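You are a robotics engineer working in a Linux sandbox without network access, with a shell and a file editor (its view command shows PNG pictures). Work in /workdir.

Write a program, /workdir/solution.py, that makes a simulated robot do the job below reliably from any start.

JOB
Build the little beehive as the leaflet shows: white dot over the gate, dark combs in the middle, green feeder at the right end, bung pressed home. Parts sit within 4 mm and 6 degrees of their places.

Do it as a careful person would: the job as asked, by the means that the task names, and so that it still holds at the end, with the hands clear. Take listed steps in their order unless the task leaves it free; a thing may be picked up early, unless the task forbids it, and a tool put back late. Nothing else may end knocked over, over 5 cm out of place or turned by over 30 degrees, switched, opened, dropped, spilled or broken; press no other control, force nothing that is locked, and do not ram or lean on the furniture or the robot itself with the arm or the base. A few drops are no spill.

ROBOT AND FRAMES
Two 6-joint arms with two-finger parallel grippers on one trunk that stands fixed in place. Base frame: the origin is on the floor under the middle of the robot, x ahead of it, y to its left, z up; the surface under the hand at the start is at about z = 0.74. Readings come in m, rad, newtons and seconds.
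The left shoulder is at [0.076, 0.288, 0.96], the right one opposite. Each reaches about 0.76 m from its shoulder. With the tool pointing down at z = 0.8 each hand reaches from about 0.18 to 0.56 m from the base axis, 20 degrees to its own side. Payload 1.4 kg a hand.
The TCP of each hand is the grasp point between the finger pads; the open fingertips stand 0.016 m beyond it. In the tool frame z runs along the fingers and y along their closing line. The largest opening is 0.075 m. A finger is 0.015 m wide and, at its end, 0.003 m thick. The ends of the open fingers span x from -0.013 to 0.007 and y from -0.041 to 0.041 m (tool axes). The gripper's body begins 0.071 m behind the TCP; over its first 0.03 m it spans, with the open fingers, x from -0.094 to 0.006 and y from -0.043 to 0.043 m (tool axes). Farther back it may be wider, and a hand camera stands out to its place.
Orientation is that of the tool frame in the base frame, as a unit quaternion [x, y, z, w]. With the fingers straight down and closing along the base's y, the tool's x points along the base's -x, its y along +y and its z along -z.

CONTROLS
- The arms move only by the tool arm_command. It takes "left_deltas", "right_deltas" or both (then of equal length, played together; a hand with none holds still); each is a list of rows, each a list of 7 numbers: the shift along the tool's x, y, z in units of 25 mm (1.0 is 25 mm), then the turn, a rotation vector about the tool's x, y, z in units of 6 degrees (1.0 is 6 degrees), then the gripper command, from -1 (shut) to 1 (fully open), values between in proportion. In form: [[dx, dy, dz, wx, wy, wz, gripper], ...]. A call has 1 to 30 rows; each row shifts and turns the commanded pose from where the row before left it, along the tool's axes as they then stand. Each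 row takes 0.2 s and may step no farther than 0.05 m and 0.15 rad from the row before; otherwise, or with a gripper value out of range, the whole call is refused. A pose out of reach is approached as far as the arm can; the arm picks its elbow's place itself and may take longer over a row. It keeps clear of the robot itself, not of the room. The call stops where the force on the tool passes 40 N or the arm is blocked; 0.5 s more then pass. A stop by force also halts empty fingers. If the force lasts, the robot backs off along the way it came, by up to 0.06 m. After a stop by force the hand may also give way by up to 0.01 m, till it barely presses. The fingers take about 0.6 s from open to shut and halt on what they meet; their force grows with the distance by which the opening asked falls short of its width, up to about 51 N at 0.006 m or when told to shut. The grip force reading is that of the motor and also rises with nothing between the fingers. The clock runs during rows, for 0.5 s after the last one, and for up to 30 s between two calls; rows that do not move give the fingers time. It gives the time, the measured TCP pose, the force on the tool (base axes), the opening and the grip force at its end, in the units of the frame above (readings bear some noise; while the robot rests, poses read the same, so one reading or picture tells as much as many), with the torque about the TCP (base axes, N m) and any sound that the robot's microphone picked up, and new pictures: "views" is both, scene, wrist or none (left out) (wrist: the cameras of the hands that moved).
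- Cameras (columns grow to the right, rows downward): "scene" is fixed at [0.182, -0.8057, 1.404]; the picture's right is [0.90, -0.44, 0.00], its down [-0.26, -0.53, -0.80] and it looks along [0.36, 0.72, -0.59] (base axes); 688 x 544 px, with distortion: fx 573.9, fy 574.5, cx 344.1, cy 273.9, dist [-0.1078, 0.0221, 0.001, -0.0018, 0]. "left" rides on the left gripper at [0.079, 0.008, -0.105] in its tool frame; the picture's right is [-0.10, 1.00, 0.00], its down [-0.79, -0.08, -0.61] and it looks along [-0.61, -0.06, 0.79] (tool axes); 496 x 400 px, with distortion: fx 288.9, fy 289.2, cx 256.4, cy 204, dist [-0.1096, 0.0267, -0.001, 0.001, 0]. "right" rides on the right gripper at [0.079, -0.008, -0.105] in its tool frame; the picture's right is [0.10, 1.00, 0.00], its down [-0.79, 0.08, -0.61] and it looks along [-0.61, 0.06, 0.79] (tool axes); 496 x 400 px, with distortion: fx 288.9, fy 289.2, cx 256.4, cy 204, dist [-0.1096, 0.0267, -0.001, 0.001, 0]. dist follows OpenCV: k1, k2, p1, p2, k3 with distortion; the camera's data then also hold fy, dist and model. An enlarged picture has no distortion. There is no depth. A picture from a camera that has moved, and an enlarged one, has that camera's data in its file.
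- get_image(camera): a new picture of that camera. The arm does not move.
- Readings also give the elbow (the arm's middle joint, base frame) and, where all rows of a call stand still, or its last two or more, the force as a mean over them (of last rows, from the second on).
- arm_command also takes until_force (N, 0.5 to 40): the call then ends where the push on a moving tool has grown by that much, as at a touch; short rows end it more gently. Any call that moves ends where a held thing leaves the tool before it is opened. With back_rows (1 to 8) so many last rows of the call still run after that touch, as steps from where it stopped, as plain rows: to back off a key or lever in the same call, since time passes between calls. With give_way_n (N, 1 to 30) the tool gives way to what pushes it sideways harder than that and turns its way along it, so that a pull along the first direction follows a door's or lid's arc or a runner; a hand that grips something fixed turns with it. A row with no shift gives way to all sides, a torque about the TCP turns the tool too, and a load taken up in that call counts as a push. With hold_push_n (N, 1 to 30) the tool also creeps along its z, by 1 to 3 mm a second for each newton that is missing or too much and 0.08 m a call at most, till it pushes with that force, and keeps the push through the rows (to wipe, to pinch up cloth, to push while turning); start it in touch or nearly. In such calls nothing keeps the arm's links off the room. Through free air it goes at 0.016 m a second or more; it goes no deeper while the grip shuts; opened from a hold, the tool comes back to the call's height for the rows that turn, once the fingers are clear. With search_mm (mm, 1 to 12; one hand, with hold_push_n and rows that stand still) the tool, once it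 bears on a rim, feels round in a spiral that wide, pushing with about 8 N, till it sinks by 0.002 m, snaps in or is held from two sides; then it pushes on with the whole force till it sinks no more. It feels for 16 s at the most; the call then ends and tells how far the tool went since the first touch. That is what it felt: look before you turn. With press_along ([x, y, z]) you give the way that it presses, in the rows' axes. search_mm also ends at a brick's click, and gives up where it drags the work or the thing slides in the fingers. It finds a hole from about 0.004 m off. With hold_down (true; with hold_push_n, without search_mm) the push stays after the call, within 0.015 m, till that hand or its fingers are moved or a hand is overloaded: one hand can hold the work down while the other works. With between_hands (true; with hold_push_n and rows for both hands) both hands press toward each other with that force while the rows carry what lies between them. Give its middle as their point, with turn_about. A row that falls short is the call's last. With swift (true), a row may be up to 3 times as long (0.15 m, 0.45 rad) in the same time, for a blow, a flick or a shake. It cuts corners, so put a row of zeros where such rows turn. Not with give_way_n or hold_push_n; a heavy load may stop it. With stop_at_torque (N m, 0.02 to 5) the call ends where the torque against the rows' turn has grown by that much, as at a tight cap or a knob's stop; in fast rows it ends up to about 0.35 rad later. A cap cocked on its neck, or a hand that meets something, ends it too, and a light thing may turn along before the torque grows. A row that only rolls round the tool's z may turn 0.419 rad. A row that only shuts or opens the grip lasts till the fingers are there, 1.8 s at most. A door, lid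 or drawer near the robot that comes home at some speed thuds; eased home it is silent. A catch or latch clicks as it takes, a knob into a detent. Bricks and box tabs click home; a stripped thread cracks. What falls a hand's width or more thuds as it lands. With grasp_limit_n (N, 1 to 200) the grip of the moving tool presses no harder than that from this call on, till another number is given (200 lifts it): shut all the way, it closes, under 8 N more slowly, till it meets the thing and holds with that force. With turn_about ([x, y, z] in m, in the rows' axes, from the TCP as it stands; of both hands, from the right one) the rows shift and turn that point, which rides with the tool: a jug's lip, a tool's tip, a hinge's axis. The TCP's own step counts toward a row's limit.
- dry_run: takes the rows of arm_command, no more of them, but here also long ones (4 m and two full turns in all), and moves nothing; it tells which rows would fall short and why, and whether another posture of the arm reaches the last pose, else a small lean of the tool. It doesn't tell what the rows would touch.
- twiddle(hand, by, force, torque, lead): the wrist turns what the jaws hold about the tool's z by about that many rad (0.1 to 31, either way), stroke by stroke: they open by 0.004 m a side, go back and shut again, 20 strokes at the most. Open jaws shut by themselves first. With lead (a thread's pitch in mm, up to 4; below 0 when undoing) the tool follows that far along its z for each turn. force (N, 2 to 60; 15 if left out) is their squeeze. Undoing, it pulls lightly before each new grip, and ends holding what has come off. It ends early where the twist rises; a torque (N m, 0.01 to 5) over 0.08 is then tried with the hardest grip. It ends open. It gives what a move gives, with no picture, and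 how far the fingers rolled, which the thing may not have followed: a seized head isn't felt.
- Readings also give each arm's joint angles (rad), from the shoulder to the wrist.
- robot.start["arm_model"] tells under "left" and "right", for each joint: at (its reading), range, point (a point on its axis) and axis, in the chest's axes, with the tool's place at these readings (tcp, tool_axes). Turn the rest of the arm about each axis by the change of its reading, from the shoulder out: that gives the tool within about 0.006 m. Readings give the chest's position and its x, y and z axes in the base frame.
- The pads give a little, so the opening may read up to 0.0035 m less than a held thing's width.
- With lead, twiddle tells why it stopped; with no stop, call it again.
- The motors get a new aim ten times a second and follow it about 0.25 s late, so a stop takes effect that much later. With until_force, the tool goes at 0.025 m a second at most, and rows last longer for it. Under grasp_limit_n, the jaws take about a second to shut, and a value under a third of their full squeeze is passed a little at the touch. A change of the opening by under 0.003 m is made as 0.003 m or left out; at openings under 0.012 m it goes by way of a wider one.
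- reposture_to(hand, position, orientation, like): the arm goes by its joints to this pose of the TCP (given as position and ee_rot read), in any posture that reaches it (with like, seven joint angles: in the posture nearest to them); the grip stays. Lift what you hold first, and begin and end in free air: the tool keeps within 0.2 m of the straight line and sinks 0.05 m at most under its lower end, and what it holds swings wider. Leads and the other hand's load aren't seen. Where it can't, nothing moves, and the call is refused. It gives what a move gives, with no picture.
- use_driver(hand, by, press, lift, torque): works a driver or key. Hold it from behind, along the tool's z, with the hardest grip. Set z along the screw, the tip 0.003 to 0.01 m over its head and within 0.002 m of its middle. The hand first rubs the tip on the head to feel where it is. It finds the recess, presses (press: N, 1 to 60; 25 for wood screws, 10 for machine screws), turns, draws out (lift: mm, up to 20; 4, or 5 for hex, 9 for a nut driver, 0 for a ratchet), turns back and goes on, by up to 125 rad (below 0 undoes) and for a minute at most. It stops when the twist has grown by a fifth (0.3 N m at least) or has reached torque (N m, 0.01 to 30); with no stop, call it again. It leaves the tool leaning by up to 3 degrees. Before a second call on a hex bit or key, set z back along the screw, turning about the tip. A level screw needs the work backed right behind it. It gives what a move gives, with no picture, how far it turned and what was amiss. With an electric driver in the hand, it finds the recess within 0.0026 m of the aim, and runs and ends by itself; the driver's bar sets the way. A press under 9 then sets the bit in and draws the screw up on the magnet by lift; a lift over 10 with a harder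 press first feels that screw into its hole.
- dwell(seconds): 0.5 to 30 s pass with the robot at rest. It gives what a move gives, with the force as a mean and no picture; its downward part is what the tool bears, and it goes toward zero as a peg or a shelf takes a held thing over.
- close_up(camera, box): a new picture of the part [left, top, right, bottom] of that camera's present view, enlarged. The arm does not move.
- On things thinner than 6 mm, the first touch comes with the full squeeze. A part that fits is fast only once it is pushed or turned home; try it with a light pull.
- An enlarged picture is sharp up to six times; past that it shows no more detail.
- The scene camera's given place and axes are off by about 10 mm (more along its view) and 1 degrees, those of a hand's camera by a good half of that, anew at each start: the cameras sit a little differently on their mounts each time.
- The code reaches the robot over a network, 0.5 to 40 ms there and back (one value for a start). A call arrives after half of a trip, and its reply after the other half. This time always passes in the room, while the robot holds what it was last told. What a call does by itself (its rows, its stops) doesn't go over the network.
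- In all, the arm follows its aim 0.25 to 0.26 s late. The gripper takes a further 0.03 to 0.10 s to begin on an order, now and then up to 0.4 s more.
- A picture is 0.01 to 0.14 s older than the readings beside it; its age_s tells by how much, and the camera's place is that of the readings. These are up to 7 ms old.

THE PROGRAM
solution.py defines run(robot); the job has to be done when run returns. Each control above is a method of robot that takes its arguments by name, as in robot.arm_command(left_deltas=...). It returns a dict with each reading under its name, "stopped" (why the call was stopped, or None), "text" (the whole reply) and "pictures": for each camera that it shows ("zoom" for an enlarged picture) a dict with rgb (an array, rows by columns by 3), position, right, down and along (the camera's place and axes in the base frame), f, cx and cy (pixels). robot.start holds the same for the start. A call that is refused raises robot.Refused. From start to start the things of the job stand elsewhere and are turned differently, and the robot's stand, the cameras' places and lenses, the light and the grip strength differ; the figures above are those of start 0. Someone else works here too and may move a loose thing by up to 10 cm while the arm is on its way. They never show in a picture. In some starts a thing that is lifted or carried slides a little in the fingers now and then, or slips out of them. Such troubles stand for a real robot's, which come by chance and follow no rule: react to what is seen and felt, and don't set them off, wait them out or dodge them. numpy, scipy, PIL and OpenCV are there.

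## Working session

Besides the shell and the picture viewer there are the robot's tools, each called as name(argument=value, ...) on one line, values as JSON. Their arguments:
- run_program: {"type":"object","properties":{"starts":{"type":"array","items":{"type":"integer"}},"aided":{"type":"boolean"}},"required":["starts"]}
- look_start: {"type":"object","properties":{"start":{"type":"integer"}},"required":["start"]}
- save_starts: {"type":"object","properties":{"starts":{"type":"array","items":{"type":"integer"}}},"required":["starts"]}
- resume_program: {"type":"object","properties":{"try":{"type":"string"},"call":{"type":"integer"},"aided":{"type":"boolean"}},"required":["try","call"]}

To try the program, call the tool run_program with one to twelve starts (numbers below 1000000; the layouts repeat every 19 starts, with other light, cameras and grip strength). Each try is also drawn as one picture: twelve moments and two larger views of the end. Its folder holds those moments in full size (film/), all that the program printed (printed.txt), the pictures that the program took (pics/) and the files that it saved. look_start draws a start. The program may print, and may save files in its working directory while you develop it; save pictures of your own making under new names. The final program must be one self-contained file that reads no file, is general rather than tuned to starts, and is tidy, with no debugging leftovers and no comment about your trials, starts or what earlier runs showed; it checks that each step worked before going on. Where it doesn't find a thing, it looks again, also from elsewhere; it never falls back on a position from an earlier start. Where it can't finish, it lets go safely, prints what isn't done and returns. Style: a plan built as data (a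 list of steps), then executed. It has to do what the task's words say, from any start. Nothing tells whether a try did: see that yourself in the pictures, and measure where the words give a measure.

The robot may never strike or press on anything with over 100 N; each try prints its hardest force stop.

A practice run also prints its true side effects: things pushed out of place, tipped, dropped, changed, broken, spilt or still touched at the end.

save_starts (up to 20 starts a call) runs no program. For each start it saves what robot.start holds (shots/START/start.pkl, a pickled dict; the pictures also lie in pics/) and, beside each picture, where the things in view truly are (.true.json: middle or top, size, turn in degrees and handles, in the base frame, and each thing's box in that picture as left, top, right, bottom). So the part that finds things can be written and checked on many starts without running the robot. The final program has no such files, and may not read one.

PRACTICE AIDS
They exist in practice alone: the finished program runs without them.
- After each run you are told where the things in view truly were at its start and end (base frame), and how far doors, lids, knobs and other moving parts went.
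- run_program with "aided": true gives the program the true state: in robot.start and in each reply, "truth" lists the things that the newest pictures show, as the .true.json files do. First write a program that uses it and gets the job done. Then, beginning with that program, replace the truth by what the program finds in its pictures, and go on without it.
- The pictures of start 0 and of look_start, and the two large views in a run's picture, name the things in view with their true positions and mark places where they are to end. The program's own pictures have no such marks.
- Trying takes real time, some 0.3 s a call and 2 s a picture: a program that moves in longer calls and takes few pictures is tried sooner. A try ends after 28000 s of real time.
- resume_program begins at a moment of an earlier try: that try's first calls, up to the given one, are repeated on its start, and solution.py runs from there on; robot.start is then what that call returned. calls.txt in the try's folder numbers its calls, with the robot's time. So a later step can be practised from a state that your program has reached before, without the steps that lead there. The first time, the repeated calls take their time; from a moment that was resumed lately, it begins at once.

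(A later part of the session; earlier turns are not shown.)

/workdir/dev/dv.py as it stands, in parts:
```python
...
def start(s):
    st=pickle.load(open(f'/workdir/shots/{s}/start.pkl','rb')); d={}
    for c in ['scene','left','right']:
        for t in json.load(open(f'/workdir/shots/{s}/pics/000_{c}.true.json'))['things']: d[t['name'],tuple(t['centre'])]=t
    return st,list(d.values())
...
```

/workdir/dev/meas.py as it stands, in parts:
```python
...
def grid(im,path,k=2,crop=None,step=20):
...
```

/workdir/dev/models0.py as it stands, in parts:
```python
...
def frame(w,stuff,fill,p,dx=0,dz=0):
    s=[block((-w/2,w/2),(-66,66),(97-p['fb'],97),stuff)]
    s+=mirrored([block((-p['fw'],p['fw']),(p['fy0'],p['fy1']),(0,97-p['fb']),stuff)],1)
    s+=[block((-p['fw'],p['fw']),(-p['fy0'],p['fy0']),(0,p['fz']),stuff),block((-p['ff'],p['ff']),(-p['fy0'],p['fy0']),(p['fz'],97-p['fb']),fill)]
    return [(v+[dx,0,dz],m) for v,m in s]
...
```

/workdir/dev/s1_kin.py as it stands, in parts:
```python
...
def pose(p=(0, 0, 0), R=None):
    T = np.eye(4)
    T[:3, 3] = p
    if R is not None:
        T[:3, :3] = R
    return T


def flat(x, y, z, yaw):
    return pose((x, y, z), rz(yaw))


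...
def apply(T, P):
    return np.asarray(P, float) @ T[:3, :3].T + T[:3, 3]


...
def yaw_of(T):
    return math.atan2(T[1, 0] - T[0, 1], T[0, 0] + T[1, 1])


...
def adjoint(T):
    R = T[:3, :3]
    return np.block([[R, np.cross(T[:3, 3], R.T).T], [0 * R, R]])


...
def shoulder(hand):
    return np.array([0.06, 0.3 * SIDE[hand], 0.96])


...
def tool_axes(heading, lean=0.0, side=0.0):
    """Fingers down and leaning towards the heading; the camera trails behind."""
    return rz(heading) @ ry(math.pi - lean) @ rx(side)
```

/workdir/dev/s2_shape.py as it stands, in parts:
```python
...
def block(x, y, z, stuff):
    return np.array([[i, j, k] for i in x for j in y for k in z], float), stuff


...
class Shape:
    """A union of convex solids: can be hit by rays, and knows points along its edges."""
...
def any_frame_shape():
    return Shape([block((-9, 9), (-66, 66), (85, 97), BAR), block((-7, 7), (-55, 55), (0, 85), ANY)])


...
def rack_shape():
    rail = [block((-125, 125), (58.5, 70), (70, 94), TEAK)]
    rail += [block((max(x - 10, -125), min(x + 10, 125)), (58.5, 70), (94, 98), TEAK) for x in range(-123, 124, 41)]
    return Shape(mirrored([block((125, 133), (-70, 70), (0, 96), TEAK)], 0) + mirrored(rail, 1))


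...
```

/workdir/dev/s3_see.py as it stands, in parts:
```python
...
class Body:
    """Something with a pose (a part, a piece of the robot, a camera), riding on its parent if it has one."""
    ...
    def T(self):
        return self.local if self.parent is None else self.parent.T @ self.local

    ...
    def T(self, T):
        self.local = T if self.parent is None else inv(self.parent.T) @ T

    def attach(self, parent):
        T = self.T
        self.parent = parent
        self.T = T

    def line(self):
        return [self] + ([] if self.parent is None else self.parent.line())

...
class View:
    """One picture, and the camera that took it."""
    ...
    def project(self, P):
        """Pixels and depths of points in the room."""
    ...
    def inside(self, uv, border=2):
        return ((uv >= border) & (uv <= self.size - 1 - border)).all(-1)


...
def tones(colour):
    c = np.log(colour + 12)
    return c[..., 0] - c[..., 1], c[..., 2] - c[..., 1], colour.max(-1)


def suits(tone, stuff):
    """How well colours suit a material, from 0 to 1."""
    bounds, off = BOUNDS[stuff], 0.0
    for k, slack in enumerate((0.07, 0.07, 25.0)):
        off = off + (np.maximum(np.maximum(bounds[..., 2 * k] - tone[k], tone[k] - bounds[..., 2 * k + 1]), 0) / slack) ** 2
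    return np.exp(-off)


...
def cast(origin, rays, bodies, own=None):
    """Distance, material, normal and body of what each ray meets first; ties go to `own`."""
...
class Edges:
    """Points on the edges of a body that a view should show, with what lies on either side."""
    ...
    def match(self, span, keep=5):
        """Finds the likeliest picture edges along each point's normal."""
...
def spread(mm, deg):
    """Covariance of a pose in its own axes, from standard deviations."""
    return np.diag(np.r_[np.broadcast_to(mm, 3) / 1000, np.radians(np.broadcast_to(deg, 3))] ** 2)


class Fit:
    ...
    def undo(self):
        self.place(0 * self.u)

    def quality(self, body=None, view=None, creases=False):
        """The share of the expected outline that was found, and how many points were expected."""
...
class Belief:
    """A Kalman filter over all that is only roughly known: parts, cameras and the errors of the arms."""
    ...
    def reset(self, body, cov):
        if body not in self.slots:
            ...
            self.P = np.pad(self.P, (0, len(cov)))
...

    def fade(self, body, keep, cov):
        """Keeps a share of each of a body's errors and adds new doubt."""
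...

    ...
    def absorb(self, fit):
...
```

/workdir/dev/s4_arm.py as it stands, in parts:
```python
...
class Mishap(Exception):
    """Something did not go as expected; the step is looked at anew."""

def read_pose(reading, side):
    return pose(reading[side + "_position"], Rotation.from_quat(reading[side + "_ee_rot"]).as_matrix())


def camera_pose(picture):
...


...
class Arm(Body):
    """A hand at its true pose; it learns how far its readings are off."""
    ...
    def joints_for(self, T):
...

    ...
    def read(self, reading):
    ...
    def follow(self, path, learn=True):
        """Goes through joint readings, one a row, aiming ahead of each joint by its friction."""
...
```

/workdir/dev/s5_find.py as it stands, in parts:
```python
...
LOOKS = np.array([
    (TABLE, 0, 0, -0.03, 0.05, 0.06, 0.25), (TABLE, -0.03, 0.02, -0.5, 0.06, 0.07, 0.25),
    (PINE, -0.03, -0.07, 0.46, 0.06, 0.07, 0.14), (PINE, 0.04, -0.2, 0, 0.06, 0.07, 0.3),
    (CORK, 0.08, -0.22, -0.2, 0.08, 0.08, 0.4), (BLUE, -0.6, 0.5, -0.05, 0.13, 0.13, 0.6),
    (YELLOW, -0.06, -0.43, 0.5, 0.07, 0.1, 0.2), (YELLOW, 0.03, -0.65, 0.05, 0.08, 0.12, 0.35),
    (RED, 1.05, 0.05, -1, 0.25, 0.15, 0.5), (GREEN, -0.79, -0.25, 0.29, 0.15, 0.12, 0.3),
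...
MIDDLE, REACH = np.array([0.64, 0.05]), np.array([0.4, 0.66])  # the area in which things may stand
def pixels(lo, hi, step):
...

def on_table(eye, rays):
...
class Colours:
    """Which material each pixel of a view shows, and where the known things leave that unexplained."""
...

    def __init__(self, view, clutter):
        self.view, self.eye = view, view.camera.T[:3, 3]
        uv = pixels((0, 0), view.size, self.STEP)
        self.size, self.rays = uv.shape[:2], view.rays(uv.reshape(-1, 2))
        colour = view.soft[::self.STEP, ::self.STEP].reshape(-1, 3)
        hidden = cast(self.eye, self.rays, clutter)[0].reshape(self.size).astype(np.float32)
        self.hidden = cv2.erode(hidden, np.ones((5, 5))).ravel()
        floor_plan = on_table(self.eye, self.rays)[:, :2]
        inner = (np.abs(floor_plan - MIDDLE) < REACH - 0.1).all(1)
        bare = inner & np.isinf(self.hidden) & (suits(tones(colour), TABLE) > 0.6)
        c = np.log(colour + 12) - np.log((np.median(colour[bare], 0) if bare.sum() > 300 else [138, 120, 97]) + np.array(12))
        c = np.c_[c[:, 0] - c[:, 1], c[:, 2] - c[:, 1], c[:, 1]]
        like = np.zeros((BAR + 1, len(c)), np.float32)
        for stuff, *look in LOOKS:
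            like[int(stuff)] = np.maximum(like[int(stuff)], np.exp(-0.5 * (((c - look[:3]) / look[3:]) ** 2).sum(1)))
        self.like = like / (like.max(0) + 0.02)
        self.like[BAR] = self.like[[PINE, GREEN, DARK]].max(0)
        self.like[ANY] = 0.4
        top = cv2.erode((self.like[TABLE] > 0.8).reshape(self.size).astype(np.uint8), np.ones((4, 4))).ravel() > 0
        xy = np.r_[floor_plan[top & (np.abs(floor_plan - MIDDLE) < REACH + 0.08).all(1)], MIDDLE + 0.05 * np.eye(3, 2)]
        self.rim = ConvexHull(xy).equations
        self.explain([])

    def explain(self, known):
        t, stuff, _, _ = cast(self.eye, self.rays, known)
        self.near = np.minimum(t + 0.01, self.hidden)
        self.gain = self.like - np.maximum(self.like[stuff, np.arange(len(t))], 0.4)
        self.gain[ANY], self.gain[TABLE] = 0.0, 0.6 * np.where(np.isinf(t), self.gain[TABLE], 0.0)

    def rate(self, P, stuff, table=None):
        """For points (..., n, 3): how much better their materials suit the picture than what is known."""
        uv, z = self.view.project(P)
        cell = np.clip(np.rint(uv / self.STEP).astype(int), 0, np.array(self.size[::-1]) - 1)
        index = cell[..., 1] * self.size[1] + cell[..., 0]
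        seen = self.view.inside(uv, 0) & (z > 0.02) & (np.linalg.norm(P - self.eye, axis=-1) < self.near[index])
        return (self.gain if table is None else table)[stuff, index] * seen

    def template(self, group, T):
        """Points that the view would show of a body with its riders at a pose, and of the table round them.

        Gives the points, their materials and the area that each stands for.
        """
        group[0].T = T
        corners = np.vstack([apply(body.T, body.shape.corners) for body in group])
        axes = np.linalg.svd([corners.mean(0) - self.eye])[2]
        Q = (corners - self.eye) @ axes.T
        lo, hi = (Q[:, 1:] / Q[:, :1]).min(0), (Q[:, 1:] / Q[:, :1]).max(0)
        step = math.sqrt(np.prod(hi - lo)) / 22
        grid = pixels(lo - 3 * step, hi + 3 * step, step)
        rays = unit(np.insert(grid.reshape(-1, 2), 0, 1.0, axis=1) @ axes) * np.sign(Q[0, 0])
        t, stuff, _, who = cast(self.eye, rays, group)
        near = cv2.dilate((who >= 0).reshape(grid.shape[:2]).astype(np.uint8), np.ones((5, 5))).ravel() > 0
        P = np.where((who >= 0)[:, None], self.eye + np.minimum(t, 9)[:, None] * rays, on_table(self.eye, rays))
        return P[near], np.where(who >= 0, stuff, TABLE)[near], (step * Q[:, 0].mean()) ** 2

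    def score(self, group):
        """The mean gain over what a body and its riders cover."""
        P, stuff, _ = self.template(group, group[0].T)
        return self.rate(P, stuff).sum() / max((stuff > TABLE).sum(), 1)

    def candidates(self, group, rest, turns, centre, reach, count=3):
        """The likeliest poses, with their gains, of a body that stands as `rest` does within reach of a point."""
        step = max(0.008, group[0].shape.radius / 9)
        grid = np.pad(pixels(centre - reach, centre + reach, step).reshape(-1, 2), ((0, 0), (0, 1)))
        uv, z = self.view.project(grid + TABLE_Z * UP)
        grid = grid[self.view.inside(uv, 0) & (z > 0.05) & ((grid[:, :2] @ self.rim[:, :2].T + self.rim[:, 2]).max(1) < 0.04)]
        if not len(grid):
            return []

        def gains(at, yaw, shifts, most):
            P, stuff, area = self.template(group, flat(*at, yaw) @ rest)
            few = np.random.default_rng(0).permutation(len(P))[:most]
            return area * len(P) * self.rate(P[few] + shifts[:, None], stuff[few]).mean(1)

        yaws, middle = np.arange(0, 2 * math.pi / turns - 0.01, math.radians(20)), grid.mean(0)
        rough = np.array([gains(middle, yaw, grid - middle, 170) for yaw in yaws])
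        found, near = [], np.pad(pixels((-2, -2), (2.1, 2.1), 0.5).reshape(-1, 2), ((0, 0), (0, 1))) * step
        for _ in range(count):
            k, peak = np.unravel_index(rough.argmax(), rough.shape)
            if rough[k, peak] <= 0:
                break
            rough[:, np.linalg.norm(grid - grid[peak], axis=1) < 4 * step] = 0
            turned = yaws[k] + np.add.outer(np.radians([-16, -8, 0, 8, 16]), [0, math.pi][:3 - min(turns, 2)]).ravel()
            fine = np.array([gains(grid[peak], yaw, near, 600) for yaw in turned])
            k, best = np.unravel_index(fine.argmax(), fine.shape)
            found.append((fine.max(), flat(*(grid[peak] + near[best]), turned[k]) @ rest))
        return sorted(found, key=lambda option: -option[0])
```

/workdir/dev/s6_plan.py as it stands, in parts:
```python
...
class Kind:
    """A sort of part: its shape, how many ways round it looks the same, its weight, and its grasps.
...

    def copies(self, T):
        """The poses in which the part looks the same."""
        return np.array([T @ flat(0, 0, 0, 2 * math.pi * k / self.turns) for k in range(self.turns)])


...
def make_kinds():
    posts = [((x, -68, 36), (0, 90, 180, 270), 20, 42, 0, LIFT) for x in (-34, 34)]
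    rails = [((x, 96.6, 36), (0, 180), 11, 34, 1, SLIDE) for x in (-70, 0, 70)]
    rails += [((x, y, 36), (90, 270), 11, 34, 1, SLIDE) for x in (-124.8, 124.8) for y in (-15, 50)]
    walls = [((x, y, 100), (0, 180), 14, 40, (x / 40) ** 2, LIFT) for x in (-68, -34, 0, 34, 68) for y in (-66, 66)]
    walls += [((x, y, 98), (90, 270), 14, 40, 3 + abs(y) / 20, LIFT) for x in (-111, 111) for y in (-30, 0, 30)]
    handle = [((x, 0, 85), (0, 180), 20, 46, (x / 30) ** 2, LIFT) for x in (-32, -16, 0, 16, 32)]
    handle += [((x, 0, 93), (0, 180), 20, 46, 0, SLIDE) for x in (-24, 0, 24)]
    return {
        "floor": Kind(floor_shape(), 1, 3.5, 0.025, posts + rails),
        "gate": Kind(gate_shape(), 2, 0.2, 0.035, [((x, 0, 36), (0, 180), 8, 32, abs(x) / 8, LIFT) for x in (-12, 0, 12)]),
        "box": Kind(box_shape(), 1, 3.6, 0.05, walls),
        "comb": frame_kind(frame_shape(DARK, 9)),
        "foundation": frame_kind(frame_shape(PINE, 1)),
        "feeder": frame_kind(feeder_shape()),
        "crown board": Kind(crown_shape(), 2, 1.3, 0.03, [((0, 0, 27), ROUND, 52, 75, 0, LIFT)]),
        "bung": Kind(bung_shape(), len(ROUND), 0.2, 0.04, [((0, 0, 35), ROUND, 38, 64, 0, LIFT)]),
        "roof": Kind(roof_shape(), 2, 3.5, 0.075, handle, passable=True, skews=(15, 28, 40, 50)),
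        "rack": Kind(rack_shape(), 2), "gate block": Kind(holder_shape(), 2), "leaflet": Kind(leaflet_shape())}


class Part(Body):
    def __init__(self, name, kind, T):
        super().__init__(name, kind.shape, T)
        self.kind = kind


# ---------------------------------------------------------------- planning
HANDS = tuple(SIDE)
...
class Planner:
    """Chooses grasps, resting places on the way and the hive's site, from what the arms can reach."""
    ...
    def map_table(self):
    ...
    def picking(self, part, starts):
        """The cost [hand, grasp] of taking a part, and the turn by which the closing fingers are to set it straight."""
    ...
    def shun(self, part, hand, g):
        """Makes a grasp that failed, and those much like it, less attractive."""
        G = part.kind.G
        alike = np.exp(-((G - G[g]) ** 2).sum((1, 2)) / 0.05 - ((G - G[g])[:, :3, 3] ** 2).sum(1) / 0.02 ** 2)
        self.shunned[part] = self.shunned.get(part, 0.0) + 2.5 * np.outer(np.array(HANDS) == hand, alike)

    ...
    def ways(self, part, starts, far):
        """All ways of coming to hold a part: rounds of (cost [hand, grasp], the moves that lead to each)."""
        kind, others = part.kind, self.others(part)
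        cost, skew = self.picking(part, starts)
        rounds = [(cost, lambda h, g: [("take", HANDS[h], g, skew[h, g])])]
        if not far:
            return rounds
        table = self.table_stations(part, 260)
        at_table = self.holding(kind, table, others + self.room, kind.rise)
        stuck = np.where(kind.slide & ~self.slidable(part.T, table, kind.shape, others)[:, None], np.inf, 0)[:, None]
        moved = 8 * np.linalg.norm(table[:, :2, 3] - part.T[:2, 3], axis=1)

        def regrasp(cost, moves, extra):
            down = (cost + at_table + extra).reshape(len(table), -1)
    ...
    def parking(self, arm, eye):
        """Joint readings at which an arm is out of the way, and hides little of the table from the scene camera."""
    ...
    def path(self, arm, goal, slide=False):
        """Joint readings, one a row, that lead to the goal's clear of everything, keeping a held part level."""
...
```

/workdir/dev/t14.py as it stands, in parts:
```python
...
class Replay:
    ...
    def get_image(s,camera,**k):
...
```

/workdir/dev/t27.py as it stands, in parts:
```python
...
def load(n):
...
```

```bash
cd /workdir/dev; python3 - <<'EOF'
s=open('s5_find.py').read()
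a=s.index('    def __init__(self, view, clutter)'); b=s.index('    def template(self')
s=s[:a]+'''    def __init__(self, view, clutter):
        self.view, self.eye = view, view.camera.T[:3, 3]
        uv = pixels((0, 0), view.size, self.STEP)
        self.size, self.uv = uv.shape[:2], uv.reshape(-1, 2)
        rays, colour = view.rays(self.uv), view.soft[::self.STEP, ::self.STEP].reshape(-1, 3)
        hidden = cast(self.eye, rays, clutter)[0].reshape(self.size).astype(np.float32)
        self.hidden = cv2.erode(hidden, np.ones((5, 5))).ravel()
        xy = on_table(self.eye, rays)[:, :2]
        bare = (np.abs(xy - MIDDLE) < REACH - 0.1).all(1) & np.isinf(self.hidden) & (suits(tones(colour), TABLE) > 0.6)
        c = np.log(colour + 12) - np.log((np.median(colour[bare], 0) if bare.sum() > 300 else [138, 120, 97]) + np.array(12))
        c = np.c_[c[:, 0] - c[:, 1], c[:, 2] - c[:, 1], c[:, 1]]
        like = np.zeros((BAR + 1, len(c)), np.float32)
        for stuff, *look in LOOKS:
            like[int(stuff)] = np.maximum(like[int(stuff)], np.exp(-0.5 * (((c - look[:3]) / look[3:]) ** 2).sum(1)))
        self.like = like / (like.max(0) + 0.02)
        self.like[BAR] = self.like[[PINE, GREEN, DARK]].max(0)
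        self.like[ANY] = 0.4
        top = cv2.erode((self.like[TABLE] > 0.8).reshape(self.size).astype(np.uint8), np.ones((4, 4))).ravel() > 0
        top &= (np.abs(xy - MIDDLE) < REACH + 0.08).all(1)
        self.rim = ConvexHull(np.r_[xy[top], MIDDLE + 0.05 * np.eye(3, 2)]).equations

    def explain(self, known):
        """Counts what the known bodies cover as explained, but for where their colours are wrong."""
        self.eye = self.view.camera.T[:3, 3]
        t, stuff, _, _ = cast(self.eye, self.view.rays(self.uv), known)
        self.near = np.minimum(t + 0.01, self.hidden)
        self.gain = self.like - np.maximum(self.like[stuff, np.arange(len(t))], 0.4)
        self.gain[ANY], self.gain[TABLE] = 0.0, 0.6 * np.where(np.isinf(t), self.gain[TABLE], 0.0)

    def lookup(self, P):
        """The pixels of points (..., 3), and whether they are in sight."""
        uv, z = self.view.project(P)
        cell = np.clip(np.rint(uv / self.STEP).astype(int), 0, np.array(self.size[::-1]) - 1)
        index = cell[..., 1] * self.size[1] + cell[..., 0]
        return index, self.view.inside(uv, 0) & (z > 0.02) & (np.linalg.norm(P - self.eye, axis=-1) < self.near[index])

    def rate(self, P, stuff):
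        """For points (..., n, 3): how much better their materials suit the picture than what is known."""
        index, seen = self.lookup(P)
        return self.gain[stuff, index] * seen

'''+s[b:]
a=s.index('    def score(self'); b=s.index('    def candidates(self')
s=s[:a]+'''    def score(self, group):
        """The mean gain over what is in sight of a body and its riders, and the share that is in sight."""
        P, stuff, _ = self.template(group, group[0].T)
        seen = self.lookup(P[stuff > TABLE])[1]
        return self.rate(P, stuff).sum() / max(seen.sum(), 1), seen.mean()

'''+s[b:]
s=s.replace("grid = grid[self.view.inside(uv, 0) & (z > 0.05) & ((grid[:, :2] @ self.rim[:, :2].T + self.rim[:, 2]).max(1) < 0.04)]",
"beyond = (grid[:, :2] @ self.rim[:, :2].T + self.rim[:, 2]).max(1)\n        grid = grid[self.view.inside(uv, 0) & (z > 0.05) & (beyond < 5 * step)]")
open('s5_find.py','w').write(s)

s=open('s6_plan.py').read()
s=s.replace('''"rack": Kind(rack_shape(), 2), "gate block"''','''"frame": Kind(any_frame_shape(), 2),
        "rack": Kind(rack_shape(), 2), "gate block"''')
s=s.replace('''        super().__init__(name, kind.shape, T)
        self.kind = kind
''','''        super().__init__(name, kind.shape, T)
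        self.kind, self.snapped = kind, False
        self.sureness = 0.0 if name in ("floor", "box") else np.inf  # that it is not the other way round
''')
s=s.replace('''        cost, skew = self.picking(part, starts)
        rounds = [(cost, lambda h, g: [("take", HANDS[h], g, skew[h, g])])]
''','''        if isinstance(part.parent, Arm):
            cost = np.full((2, len(kind.G)), np.inf)
            cost[HANDS.index(part.parent.side), kind.nearest(inv(part.local))] = 0.0
            rounds = [(cost, lambda h, g: [])]
        else:
            cost, skew = self.picking(part, starts)
            rounds = [(cost, lambda h, g: [("take", HANDS[h], g, skew[h, g])])]
''')
s=s.replace('''    def copies(self, T):''','''    def unlike(self, G):
        """How far each grasp is from this one."""
        return ((self.G - G) ** 2).sum((1, 2)) / 0.05 + ((self.G - G)[:, :3, 3] ** 2).sum(1) / 0.02 ** 2

    def nearest(self, G):
        return self.unlike(G).argmin()

    def copies(self, T):''')
s=s.replace('''        G = part.kind.G
        alike = np.exp(-((G - G[g]) ** 2).sum((1, 2)) / 0.05 - ((G - G[g])[:, :3, 3] ** 2).sum(1) / 0.02 ** 2)
''','''        alike = np.exp(-part.kind.unlike(part.kind.G[g]))
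''')
open('s6_plan.py','w').write(s)
EOF
cat > s7_cell.py <<'EOF'
from s6_plan import *  #dev
from scipy.optimize import linear_sum_assignment

# ---------------------------------------------------------------- knowing where things are

FLAT = spread((1, 1, 0.3), (0.05, 0.05, 1))
FRAMES = (("comb", DARK),) * 2 + (("foundation", PINE),) * 3 + (("feeder", GREEN),)
SURE = 4.0


class Cell:
    """The robot with all that it knows of the table."""

    def __init__(self, robot):
        self.robot, self.belief, self.kinds = robot, Belief(), make_kinds()
        self.parts, self.lost, self.heard = [], [], ""
        self.arms = {hand: Arm(hand, robot, self.belief, self.on_reply) for hand in HANDS}
        self.scene = Body("scene", None, camera_pose(robot.start["pictures"]["scene"]))
        self.belief.reset(self.scene, spread((10, 10, 18), 1.2))
        self.overview = View(robot.start["pictures"]["scene"], self.scene)
        table = [block((250, 1150), (-650, 800), (600, 1000 * TABLE_Z), TABLE)]
        stand = [block((-100, 170), (-420, 420), (800, 925), BLACK), block((-90, 0), (-45, 45), (900, 1700), BLACK),
                 block((-300, 1200), (-800, -635), (0, 1150), ANY)]
        self.room = [Body("table", Shape(table, 0.5), np.eye(4)), Body("stand", Shape(stand, 0.5), np.eye(4))]
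        self.planner = Planner(self.arms, self.room, self.parts)
        self.parks = {hand: self.planner.parking(arm, self.scene.T[:3, 3]) for hand, arm in self.arms.items()}
        for hand, arm in self.arms.items():
            view = View(robot.start["pictures"][hand], arm.camera)
            self.belief.absorb(self.belief.fit([view], arm.fingers, arm.fingers + [arm]))

    def on_reply(self, reply):
        self.heard += str(reply.get("heard") or "")
        for arm in self.arms.values():
            arm.read(reply)

    def note(self, *words):  #dev
        pass  #dev

    def part(self, name):
        return next(part for part in self.parts + self.lost if part.name == name)

    def group(self, part):
        """A part and all that rides on it."""
        return [part] + [other for other in self.parts + self.lost if part in other.line()[1:]]

    def doubt(self, part, cov):
        self.belief.fade(part, np.ones(6), cov)

    def robot_bodies(self):
        return [body for arm in self.arms.values() for body in arm.bodies()]

    def bodies(self):
        return self.parts + self.room[:1] + self.robot_bodies()

    def travel(self, arm, T, slide=False):
        q, margin = arm.joints_for(T)
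        if margin < -0.02:
            raise Mishap("out of reach")
        arm.follow(self.planner.path(arm, np.clip(q, LOW + 0.02, HIGH - 0.02), slide), learn=not slide)

    def park(self, arm):
        if not arm.held and np.abs(arm.q - self.parks[arm.side]).max() > 0.15:
            arm.follow(self.planner.path(arm, self.parks[arm.side]))

    # ------------------------------------------------------------ looking

    def picture(self, camera, box=None):
        reply = self.robot.get_image(camera=camera) if box is None else self.robot.close_up(camera=camera, box=box)
        return next(iter(reply["pictures"].values()))

    def hand_view(self, arm):
        return View(self.picture(arm.side), arm.camera)

    def scene_view(self, parts, border=0.0):
        """The scene camera's picture, enlarged round these parts."""
        around = np.vstack([apply(part.T, part.shape.corners) for part in parts])
        uv, size = self.overview.project(np.r_[around - border, around + border])[0], self.overview.size
        half = size / 2 * np.clip(((np.ptp(uv, axis=0) + 16) / size).max(), 0.17, 1.0)
        middle = np.clip((uv.min(0) + uv.max(0)) / 2, half, size - half)
        return View(self.picture("scene", [int(k) for k in np.r_[middle - half, middle + half]]), self.scene)

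    def fit(self, views, shown=None, span=56):
        """Corrects what is known by these views; returns the parts that they show not to be where they should."""
        shown, missing = list(self.parts if shown is None else shown), []
        while shown:
            fit = self.belief.fit(views, shown, self.bodies(), span)
            rated = {part: fit.quality(part) for part in shown}
            bad = [part for part, (share, count) in rated.items() if count >= 14 and share < 0.36]
            self.note("fit", fit, views, rated, bad)  #dev
            if not bad:
                self.belief.absorb(fit)
                break
            fit.undo()
            missing += bad
            shown = [part for part in shown if part not in bad]
        for part in shown:
            if part.sureness < 3 * SURE:
                self.weigh_sides(part, views)
        return missing

    def weigh_sides(self, part, views):
        """Compares a part's edges with those that it would show half a turn round, and keeps the likelier way."""
        ways = [part.local, part.local @ flat(0, 0, 0, math.pi)]
        support = np.zeros(2)
        for k, part.local in enumerate(ways):
            for view in views:
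                edges = Edges(view, part, self.bodies(), 4.0, 1500)
                if edges.count:
                    edges.match(4)
                    found = np.minimum(1.0, 2 * (edges.score * (np.abs(edges.place) < 1.8)).max(1))
                    support[k] += 0.25 * (found - 0.45)[edges.lit].sum()
        part.sureness += support[0] - support[1]
        self.note("sides", part.name, support, part.sureness)  #dev
        part.local = ways[int(part.sureness < 0)]
        if part.sureness < 0:
            self.belief.fade(part, np.array([-1, -1, 1, -1, -1, 1]), 0.0)
            part.sureness *= -1

    @staticmethod
    def in_hand(arm, mm, deg):
        """The doubt about a held part's pose that comes from its shifting and turning between the fingers."""
        A = adjoint(inv(arm.held.local))
        return A @ spread(mm, deg) @ A.T

    def swivel(self, arm, views):
        """Tries a held part at several turns between the fingers, and leaves it at the one that fits best."""
        part, tried = arm.held, []
        for part.local in [pose(R=ry(angle)) @ part.local for angle in np.radians([0, -14, 14, -28, 28, -42, 42])]:
            trial = Belief()
            trial.reset(part, self.in_hand(arm, (9, 2, 9), (3, 7, 3)))
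            tried.append((trial.fit(views, [part], self.bodies()).quality()[0], part.local))
        self.note("swivel", np.array([each[0] for each in tried]) * 10)  #dev
        part.local = max(tried, key=lambda each: each[0])[1]

    def look(self, arm, *focus):
        """Looks with a hand and, enlarged round the parts in focus, with the scene camera."""
        views = [self.hand_view(arm)] + ([self.scene_view(focus)] if focus else [])
        if arm.held:
            self.doubt(arm.held, self.in_hand(arm, 0.7, 0.7))
        missing = self.fit(views)
        astray = [part for part in focus if part in missing]
        if not astray:
            return
        before = [part.local for part in astray]
        for part in astray:
            if part is arm.held:
                self.swivel(arm, views)
            self.doubt(part, self.in_hand(arm, 4, 4) if part is arm.held else spread((9, 9, 6), (4, 4, 6)))
        missing = self.fit(views, [part for part in self.parts if part in astray or part not in missing])
        for part, local in zip(astray, before):
            if part in missing:
                part.local = local
                raise Astray(part)

    # ------------------------------------------------------------ searching

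    def expect(self, name, parent=None, place=(0, 0, 0)):
        """Adds a part that is still to be found."""
        part = Part(name, self.kinds[name], pose(place))
        part.parent, part.near = parent, (MIDDLE, REACH)
        self.lost.append(part)
        self.belief.reset(part, spread((1.5, 1.5, 0.5), (0.5, 0.5, 1)))
        return part

    def lose(self, part):
        """Counts a part, with all that rides on it, as not where it was."""
        part.attach(None)
        part.near, group = (part.T[:2, 3], np.full(2, 0.25)), self.group(part)
        self.lost += [each for each in group if each not in self.lost]
        self.parts[:] = [each for each in self.parts if each not in group]
        part.sureness = np.inf if np.isinf(part.sureness) else 0.0

    def spot(self, part, colours):
        """Seeks a lost part by its colours in one view, and takes it as found if its edges fit too."""
        group, last = self.group(part), part.T
        colours.explain(self.parts)
        for _, part.T in colours.candidates(group, pose(TABLE_Z * UP), part.kind.turns, *part.near):
            score, seen = colours.score(group)
            self.note("candidate", part, score, seen)  #dev
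            if score < 0.2 or seen < 0.45:
                continue
            view = self.scene_view(group, 0.012) if colours.view.camera is self.scene else colours.view
            trial = Belief()
            trial.reset(part, spread((6, 6, 0.3), (0.05, 0.05, 5)) + spread((0, 0, 4), (1, 1, 0)) * (view is colours.view))
            share, count = trial.fit([view], group, group + self.bodies()).quality()
            score = colours.score(group)[0]
            self.note("tried", part, score, share, count)  #dev
            if count >= 16 and share > 0.45 and score + share > 0.8 + 0.25 * (part.name != "leaflet"):
                part.T = flat(*part.T[:2, 3], TABLE_Z, yaw_of(part.T))
                self.belief.reset(part, spread((30, 30, 0.3), (0.05, 0.05, 5)))
                self.lost[:] = [each for each in self.lost if each not in group]
                self.parts += group
                self.name_frames([each for each in group if each.name == "frame"], colours)
                self.fit([view], group, 7)
                return
        part.T = last

    def name_frames(self, frames, colours):
        """Tells the frames in the rack apart by the colours of their top bars."""
        bar = np.c_[np.zeros(21), np.linspace(-0.05, 0.05, 21), np.full(21, 0.097)]
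        suit = [[colours.like[stuff, colours.lookup(apply(frame.T, bar))[0]].mean() for _, stuff in FRAMES] for frame in frames]
        for k, sort in zip(*linear_sum_assignment(np.reshape(suit, (-1, len(FRAMES))), maximize=True)):
            frames[k].name = FRAMES[sort][0]
            frames[k].kind = self.kinds[frames[k].name]
            frames[k].shape = frames[k].kind.shape
        self.note("frames", [frame.name for frame in frames], np.array(suit) * 10) if frames else 0  #dev

    def study(self, view):
        """Corrects what is known by a view, and seeks the lost parts in it."""
        self.fit([view])
        roots = [part for part in self.lost if part.parent is None]
        if roots:
            colours = Colours(view, self.robot_bodies() + self.room[1:])
            for part in roots:
                self.spot(part, colours)

    def look_out(self, hand, azimuth, reach, lean):
        """Takes a hand high over the table and studies what it sees from there."""
        arm, azimuth = self.arms[hand], SIDE[hand] * math.radians(azimuth)
        at = shoulder(hand) + [reach * math.cos(azimuth), reach * math.sin(azimuth), 0.03]
        self.park(self.arms[OTHER[hand]])
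        self.travel(arm, pose(at, tool_axes(1.3 * azimuth, math.radians(lean))))
        self.study(self.hand_view(arm))

    def unknown(self):
        return self.lost + [part for part in self.parts if part.sureness < SURE]

    def search(self):
        """Looks from above and then from ever more places, till all parts are found and known the right way round."""
        if not self.unknown():
            return
        for arm in self.arms.values():
            self.park(arm)
        self.study(View(self.picture("scene"), self.scene))
        places = [(hand, azimuth, reach, lean) for hand in HANDS for azimuth in (35, 10, -20, -45)
                  for reach, lean in ((0.38, 20), (0.28, 0)) if not self.arms[hand].held]

        def aside(hand, azimuth, reach, lean):
            aim = shoulder(hand) + (reach + 0.03 + 0.007 * lean) * rz(SIDE[hand] * math.radians(azimuth))[:, 0]
            return np.linalg.norm(aim[:2] - self.unknown()[0].line()[-1].T[:2, 3])

        while self.unknown() and places:
            places.sort(key=lambda place: aside(*place))
            self.look_out(*places.pop(0))

    def survey(self):
        """Finds all the things, and learns how far off the readings of both arms are."""
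        for name in ("leaflet", "box", "roof", "floor", "crown board", "rack", "gate block", "bung"):
            self.expect(name, place=(*MIDDLE, TABLE_Z))
        for x in RACK_SLOTS:
            self.expect("frame", self.part("rack"), (x / 1000, 0, 0.009))
        self.expect("gate", self.part("gate block"), (0, 0, 0.0105))
        for arm in self.arms.values():
            self.park(arm)
        self.study(View(self.picture("scene"), self.scene))
        for hand in HANDS:
            for azimuth in (10, -20, -45):
                self.look_out(hand, azimuth, 0.38, 20)
        self.search()
        self.planner.map_table()
EOF
python3 - <<'EOF'
import re
s=open('/workdir/dev/s4_arm.py').read()
s=s.replace('''def read_pose(''','''class Astray(Mishap):
    def __init__(self, part):
        super().__init__(f"the {part.name} is not where it was")
        self.part = part


def read_pose(''',1)
open('/workdir/dev/s4_arm.py','w').write(s)
EOF
python3 - <<'EOF'
import pickle
st,rec=pickle.load(open('/workdir/runs/014_start19/rec.pkl','rb'))
for t in rec[0][2]['truth']: print(t)
print([ (r[0],r[1]) for r in rec])
EOF
```

```text
{'name': 'hive floor', 'centre': [0.608, 0.014, 0.758], 'size': [0.262, 0.206, 0.036], 'yaw': -86.0, 'tilt': 0, 'foot_top_z': [0.74, 0.776]}
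{'name': 'entrance gate', 'centre': [0.429, 0.048, 0.765], 'size': [0.07, 0.008, 0.038], 'yaw': -120.0, 'tilt': 0, 'foot_top_z': [0.746, 0.784]}
{'name': 'hive box', 'centre': [0.709, 0.323, 0.795], 'size': [0.236, 0.146, 0.11], 'yaw': -7.0, 'tilt': 0, 'foot_top_z': [0.74, 0.85]}
{'name': 'foundation frame', 'centre': [0.411, -0.193, 0.797], 'size': [0.018, 0.132, 0.097], 'yaw': -92.0, 'tilt': 0, 'foot_top_z': [0.749, 0.846]}
{'name': 'foundation frame', 'centre': [0.407, -0.316, 0.797], 'size': [0.018, 0.132, 0.097], 'yaw': -92.0, 'tilt': 0, 'foot_top_z': [0.749, 0.846]}
{'name': 'comb frame', 'centre': [0.409, -0.234, 0.797], 'size': [0.02, 0.132, 0.097], 'yaw': -92.0, 'tilt': 0, 'foot_top_z': [0.749, 0.846]}
{'name': 'comb frame', 'centre': [0.404, -0.398, 0.797], 'size': [0.02, 0.132, 0.097], 'yaw': -92.0, 'tilt': 0, 'foot_top_z': [0.749, 0.846]}
{'name': 'foundation frame', 'centre': [0.405, -0.357, 0.797], 'size': [0.018, 0.132, 0.097], 'yaw': -92.0, 'tilt': 0, 'foot_top_z': [0.749, 0.846]}
{'name': 'frame feeder', 'centre': [0.408, -0.275, 0.797], 'size': [0.022, 0.132, 0.097], 'yaw': -92.0, 'tilt': 0, 'foot_top_z': [0.749, 0.846]}
{'name': 'crown board', 'centre': [0.431, 0.3, 0.752], 'size': [0.236, 0.146, 0.024], 'yaw': -94.0, 'tilt': 0, 'foot_top_z': [0.74, 0.764]}
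{'name': 'hive roof', 'centre': [0.608, -0.347, 0.785], 'size': [0.261, 0.171, 0.09], 'yaw': -82.0, 'tilt': 0, 'foot_top_z': [0.74, 0.83]}
{'name': 'cork bung', 'centre': [0.41, -0.062, 0.755], 'size': [0.038, 0.038, 0.03], 'yaw': -102.0, 'tilt': 0, 'foot_top_z': [0.74, 0.77]}
{'name': 'frame rack', 'centre': [0.407, -0.295, 0.789], 'size': [0.266, 0.14, 0.098], 'yaw': -92.0, 'tilt': 0, 'foot_top_z': [0.74, 0.838]}
{'name': 'gate block', 'centre': [0.429, 0.048, 0.748], 'size': [0.08, 0.044, 0.016], 'yaw': -120.0, 'tilt': 0, 'foot_top_z': [0.74, 0.756]}
[('scene', None), ('scene', [200, 273, 457, 476]), ('scene', [208, 229, 325, 322]), ('scene', [263, 195, 435, 331]), ('scene', [259, 119, 397, 228]), ('scene', [168, 169, 296, 270]), ('scene', [317, 261, 564, 457]), ('scene', [219, 259, 336, 351]), ('left', None), ('left', None), ('left', None), ('right', None), ('right', None), ('right', None)]
```

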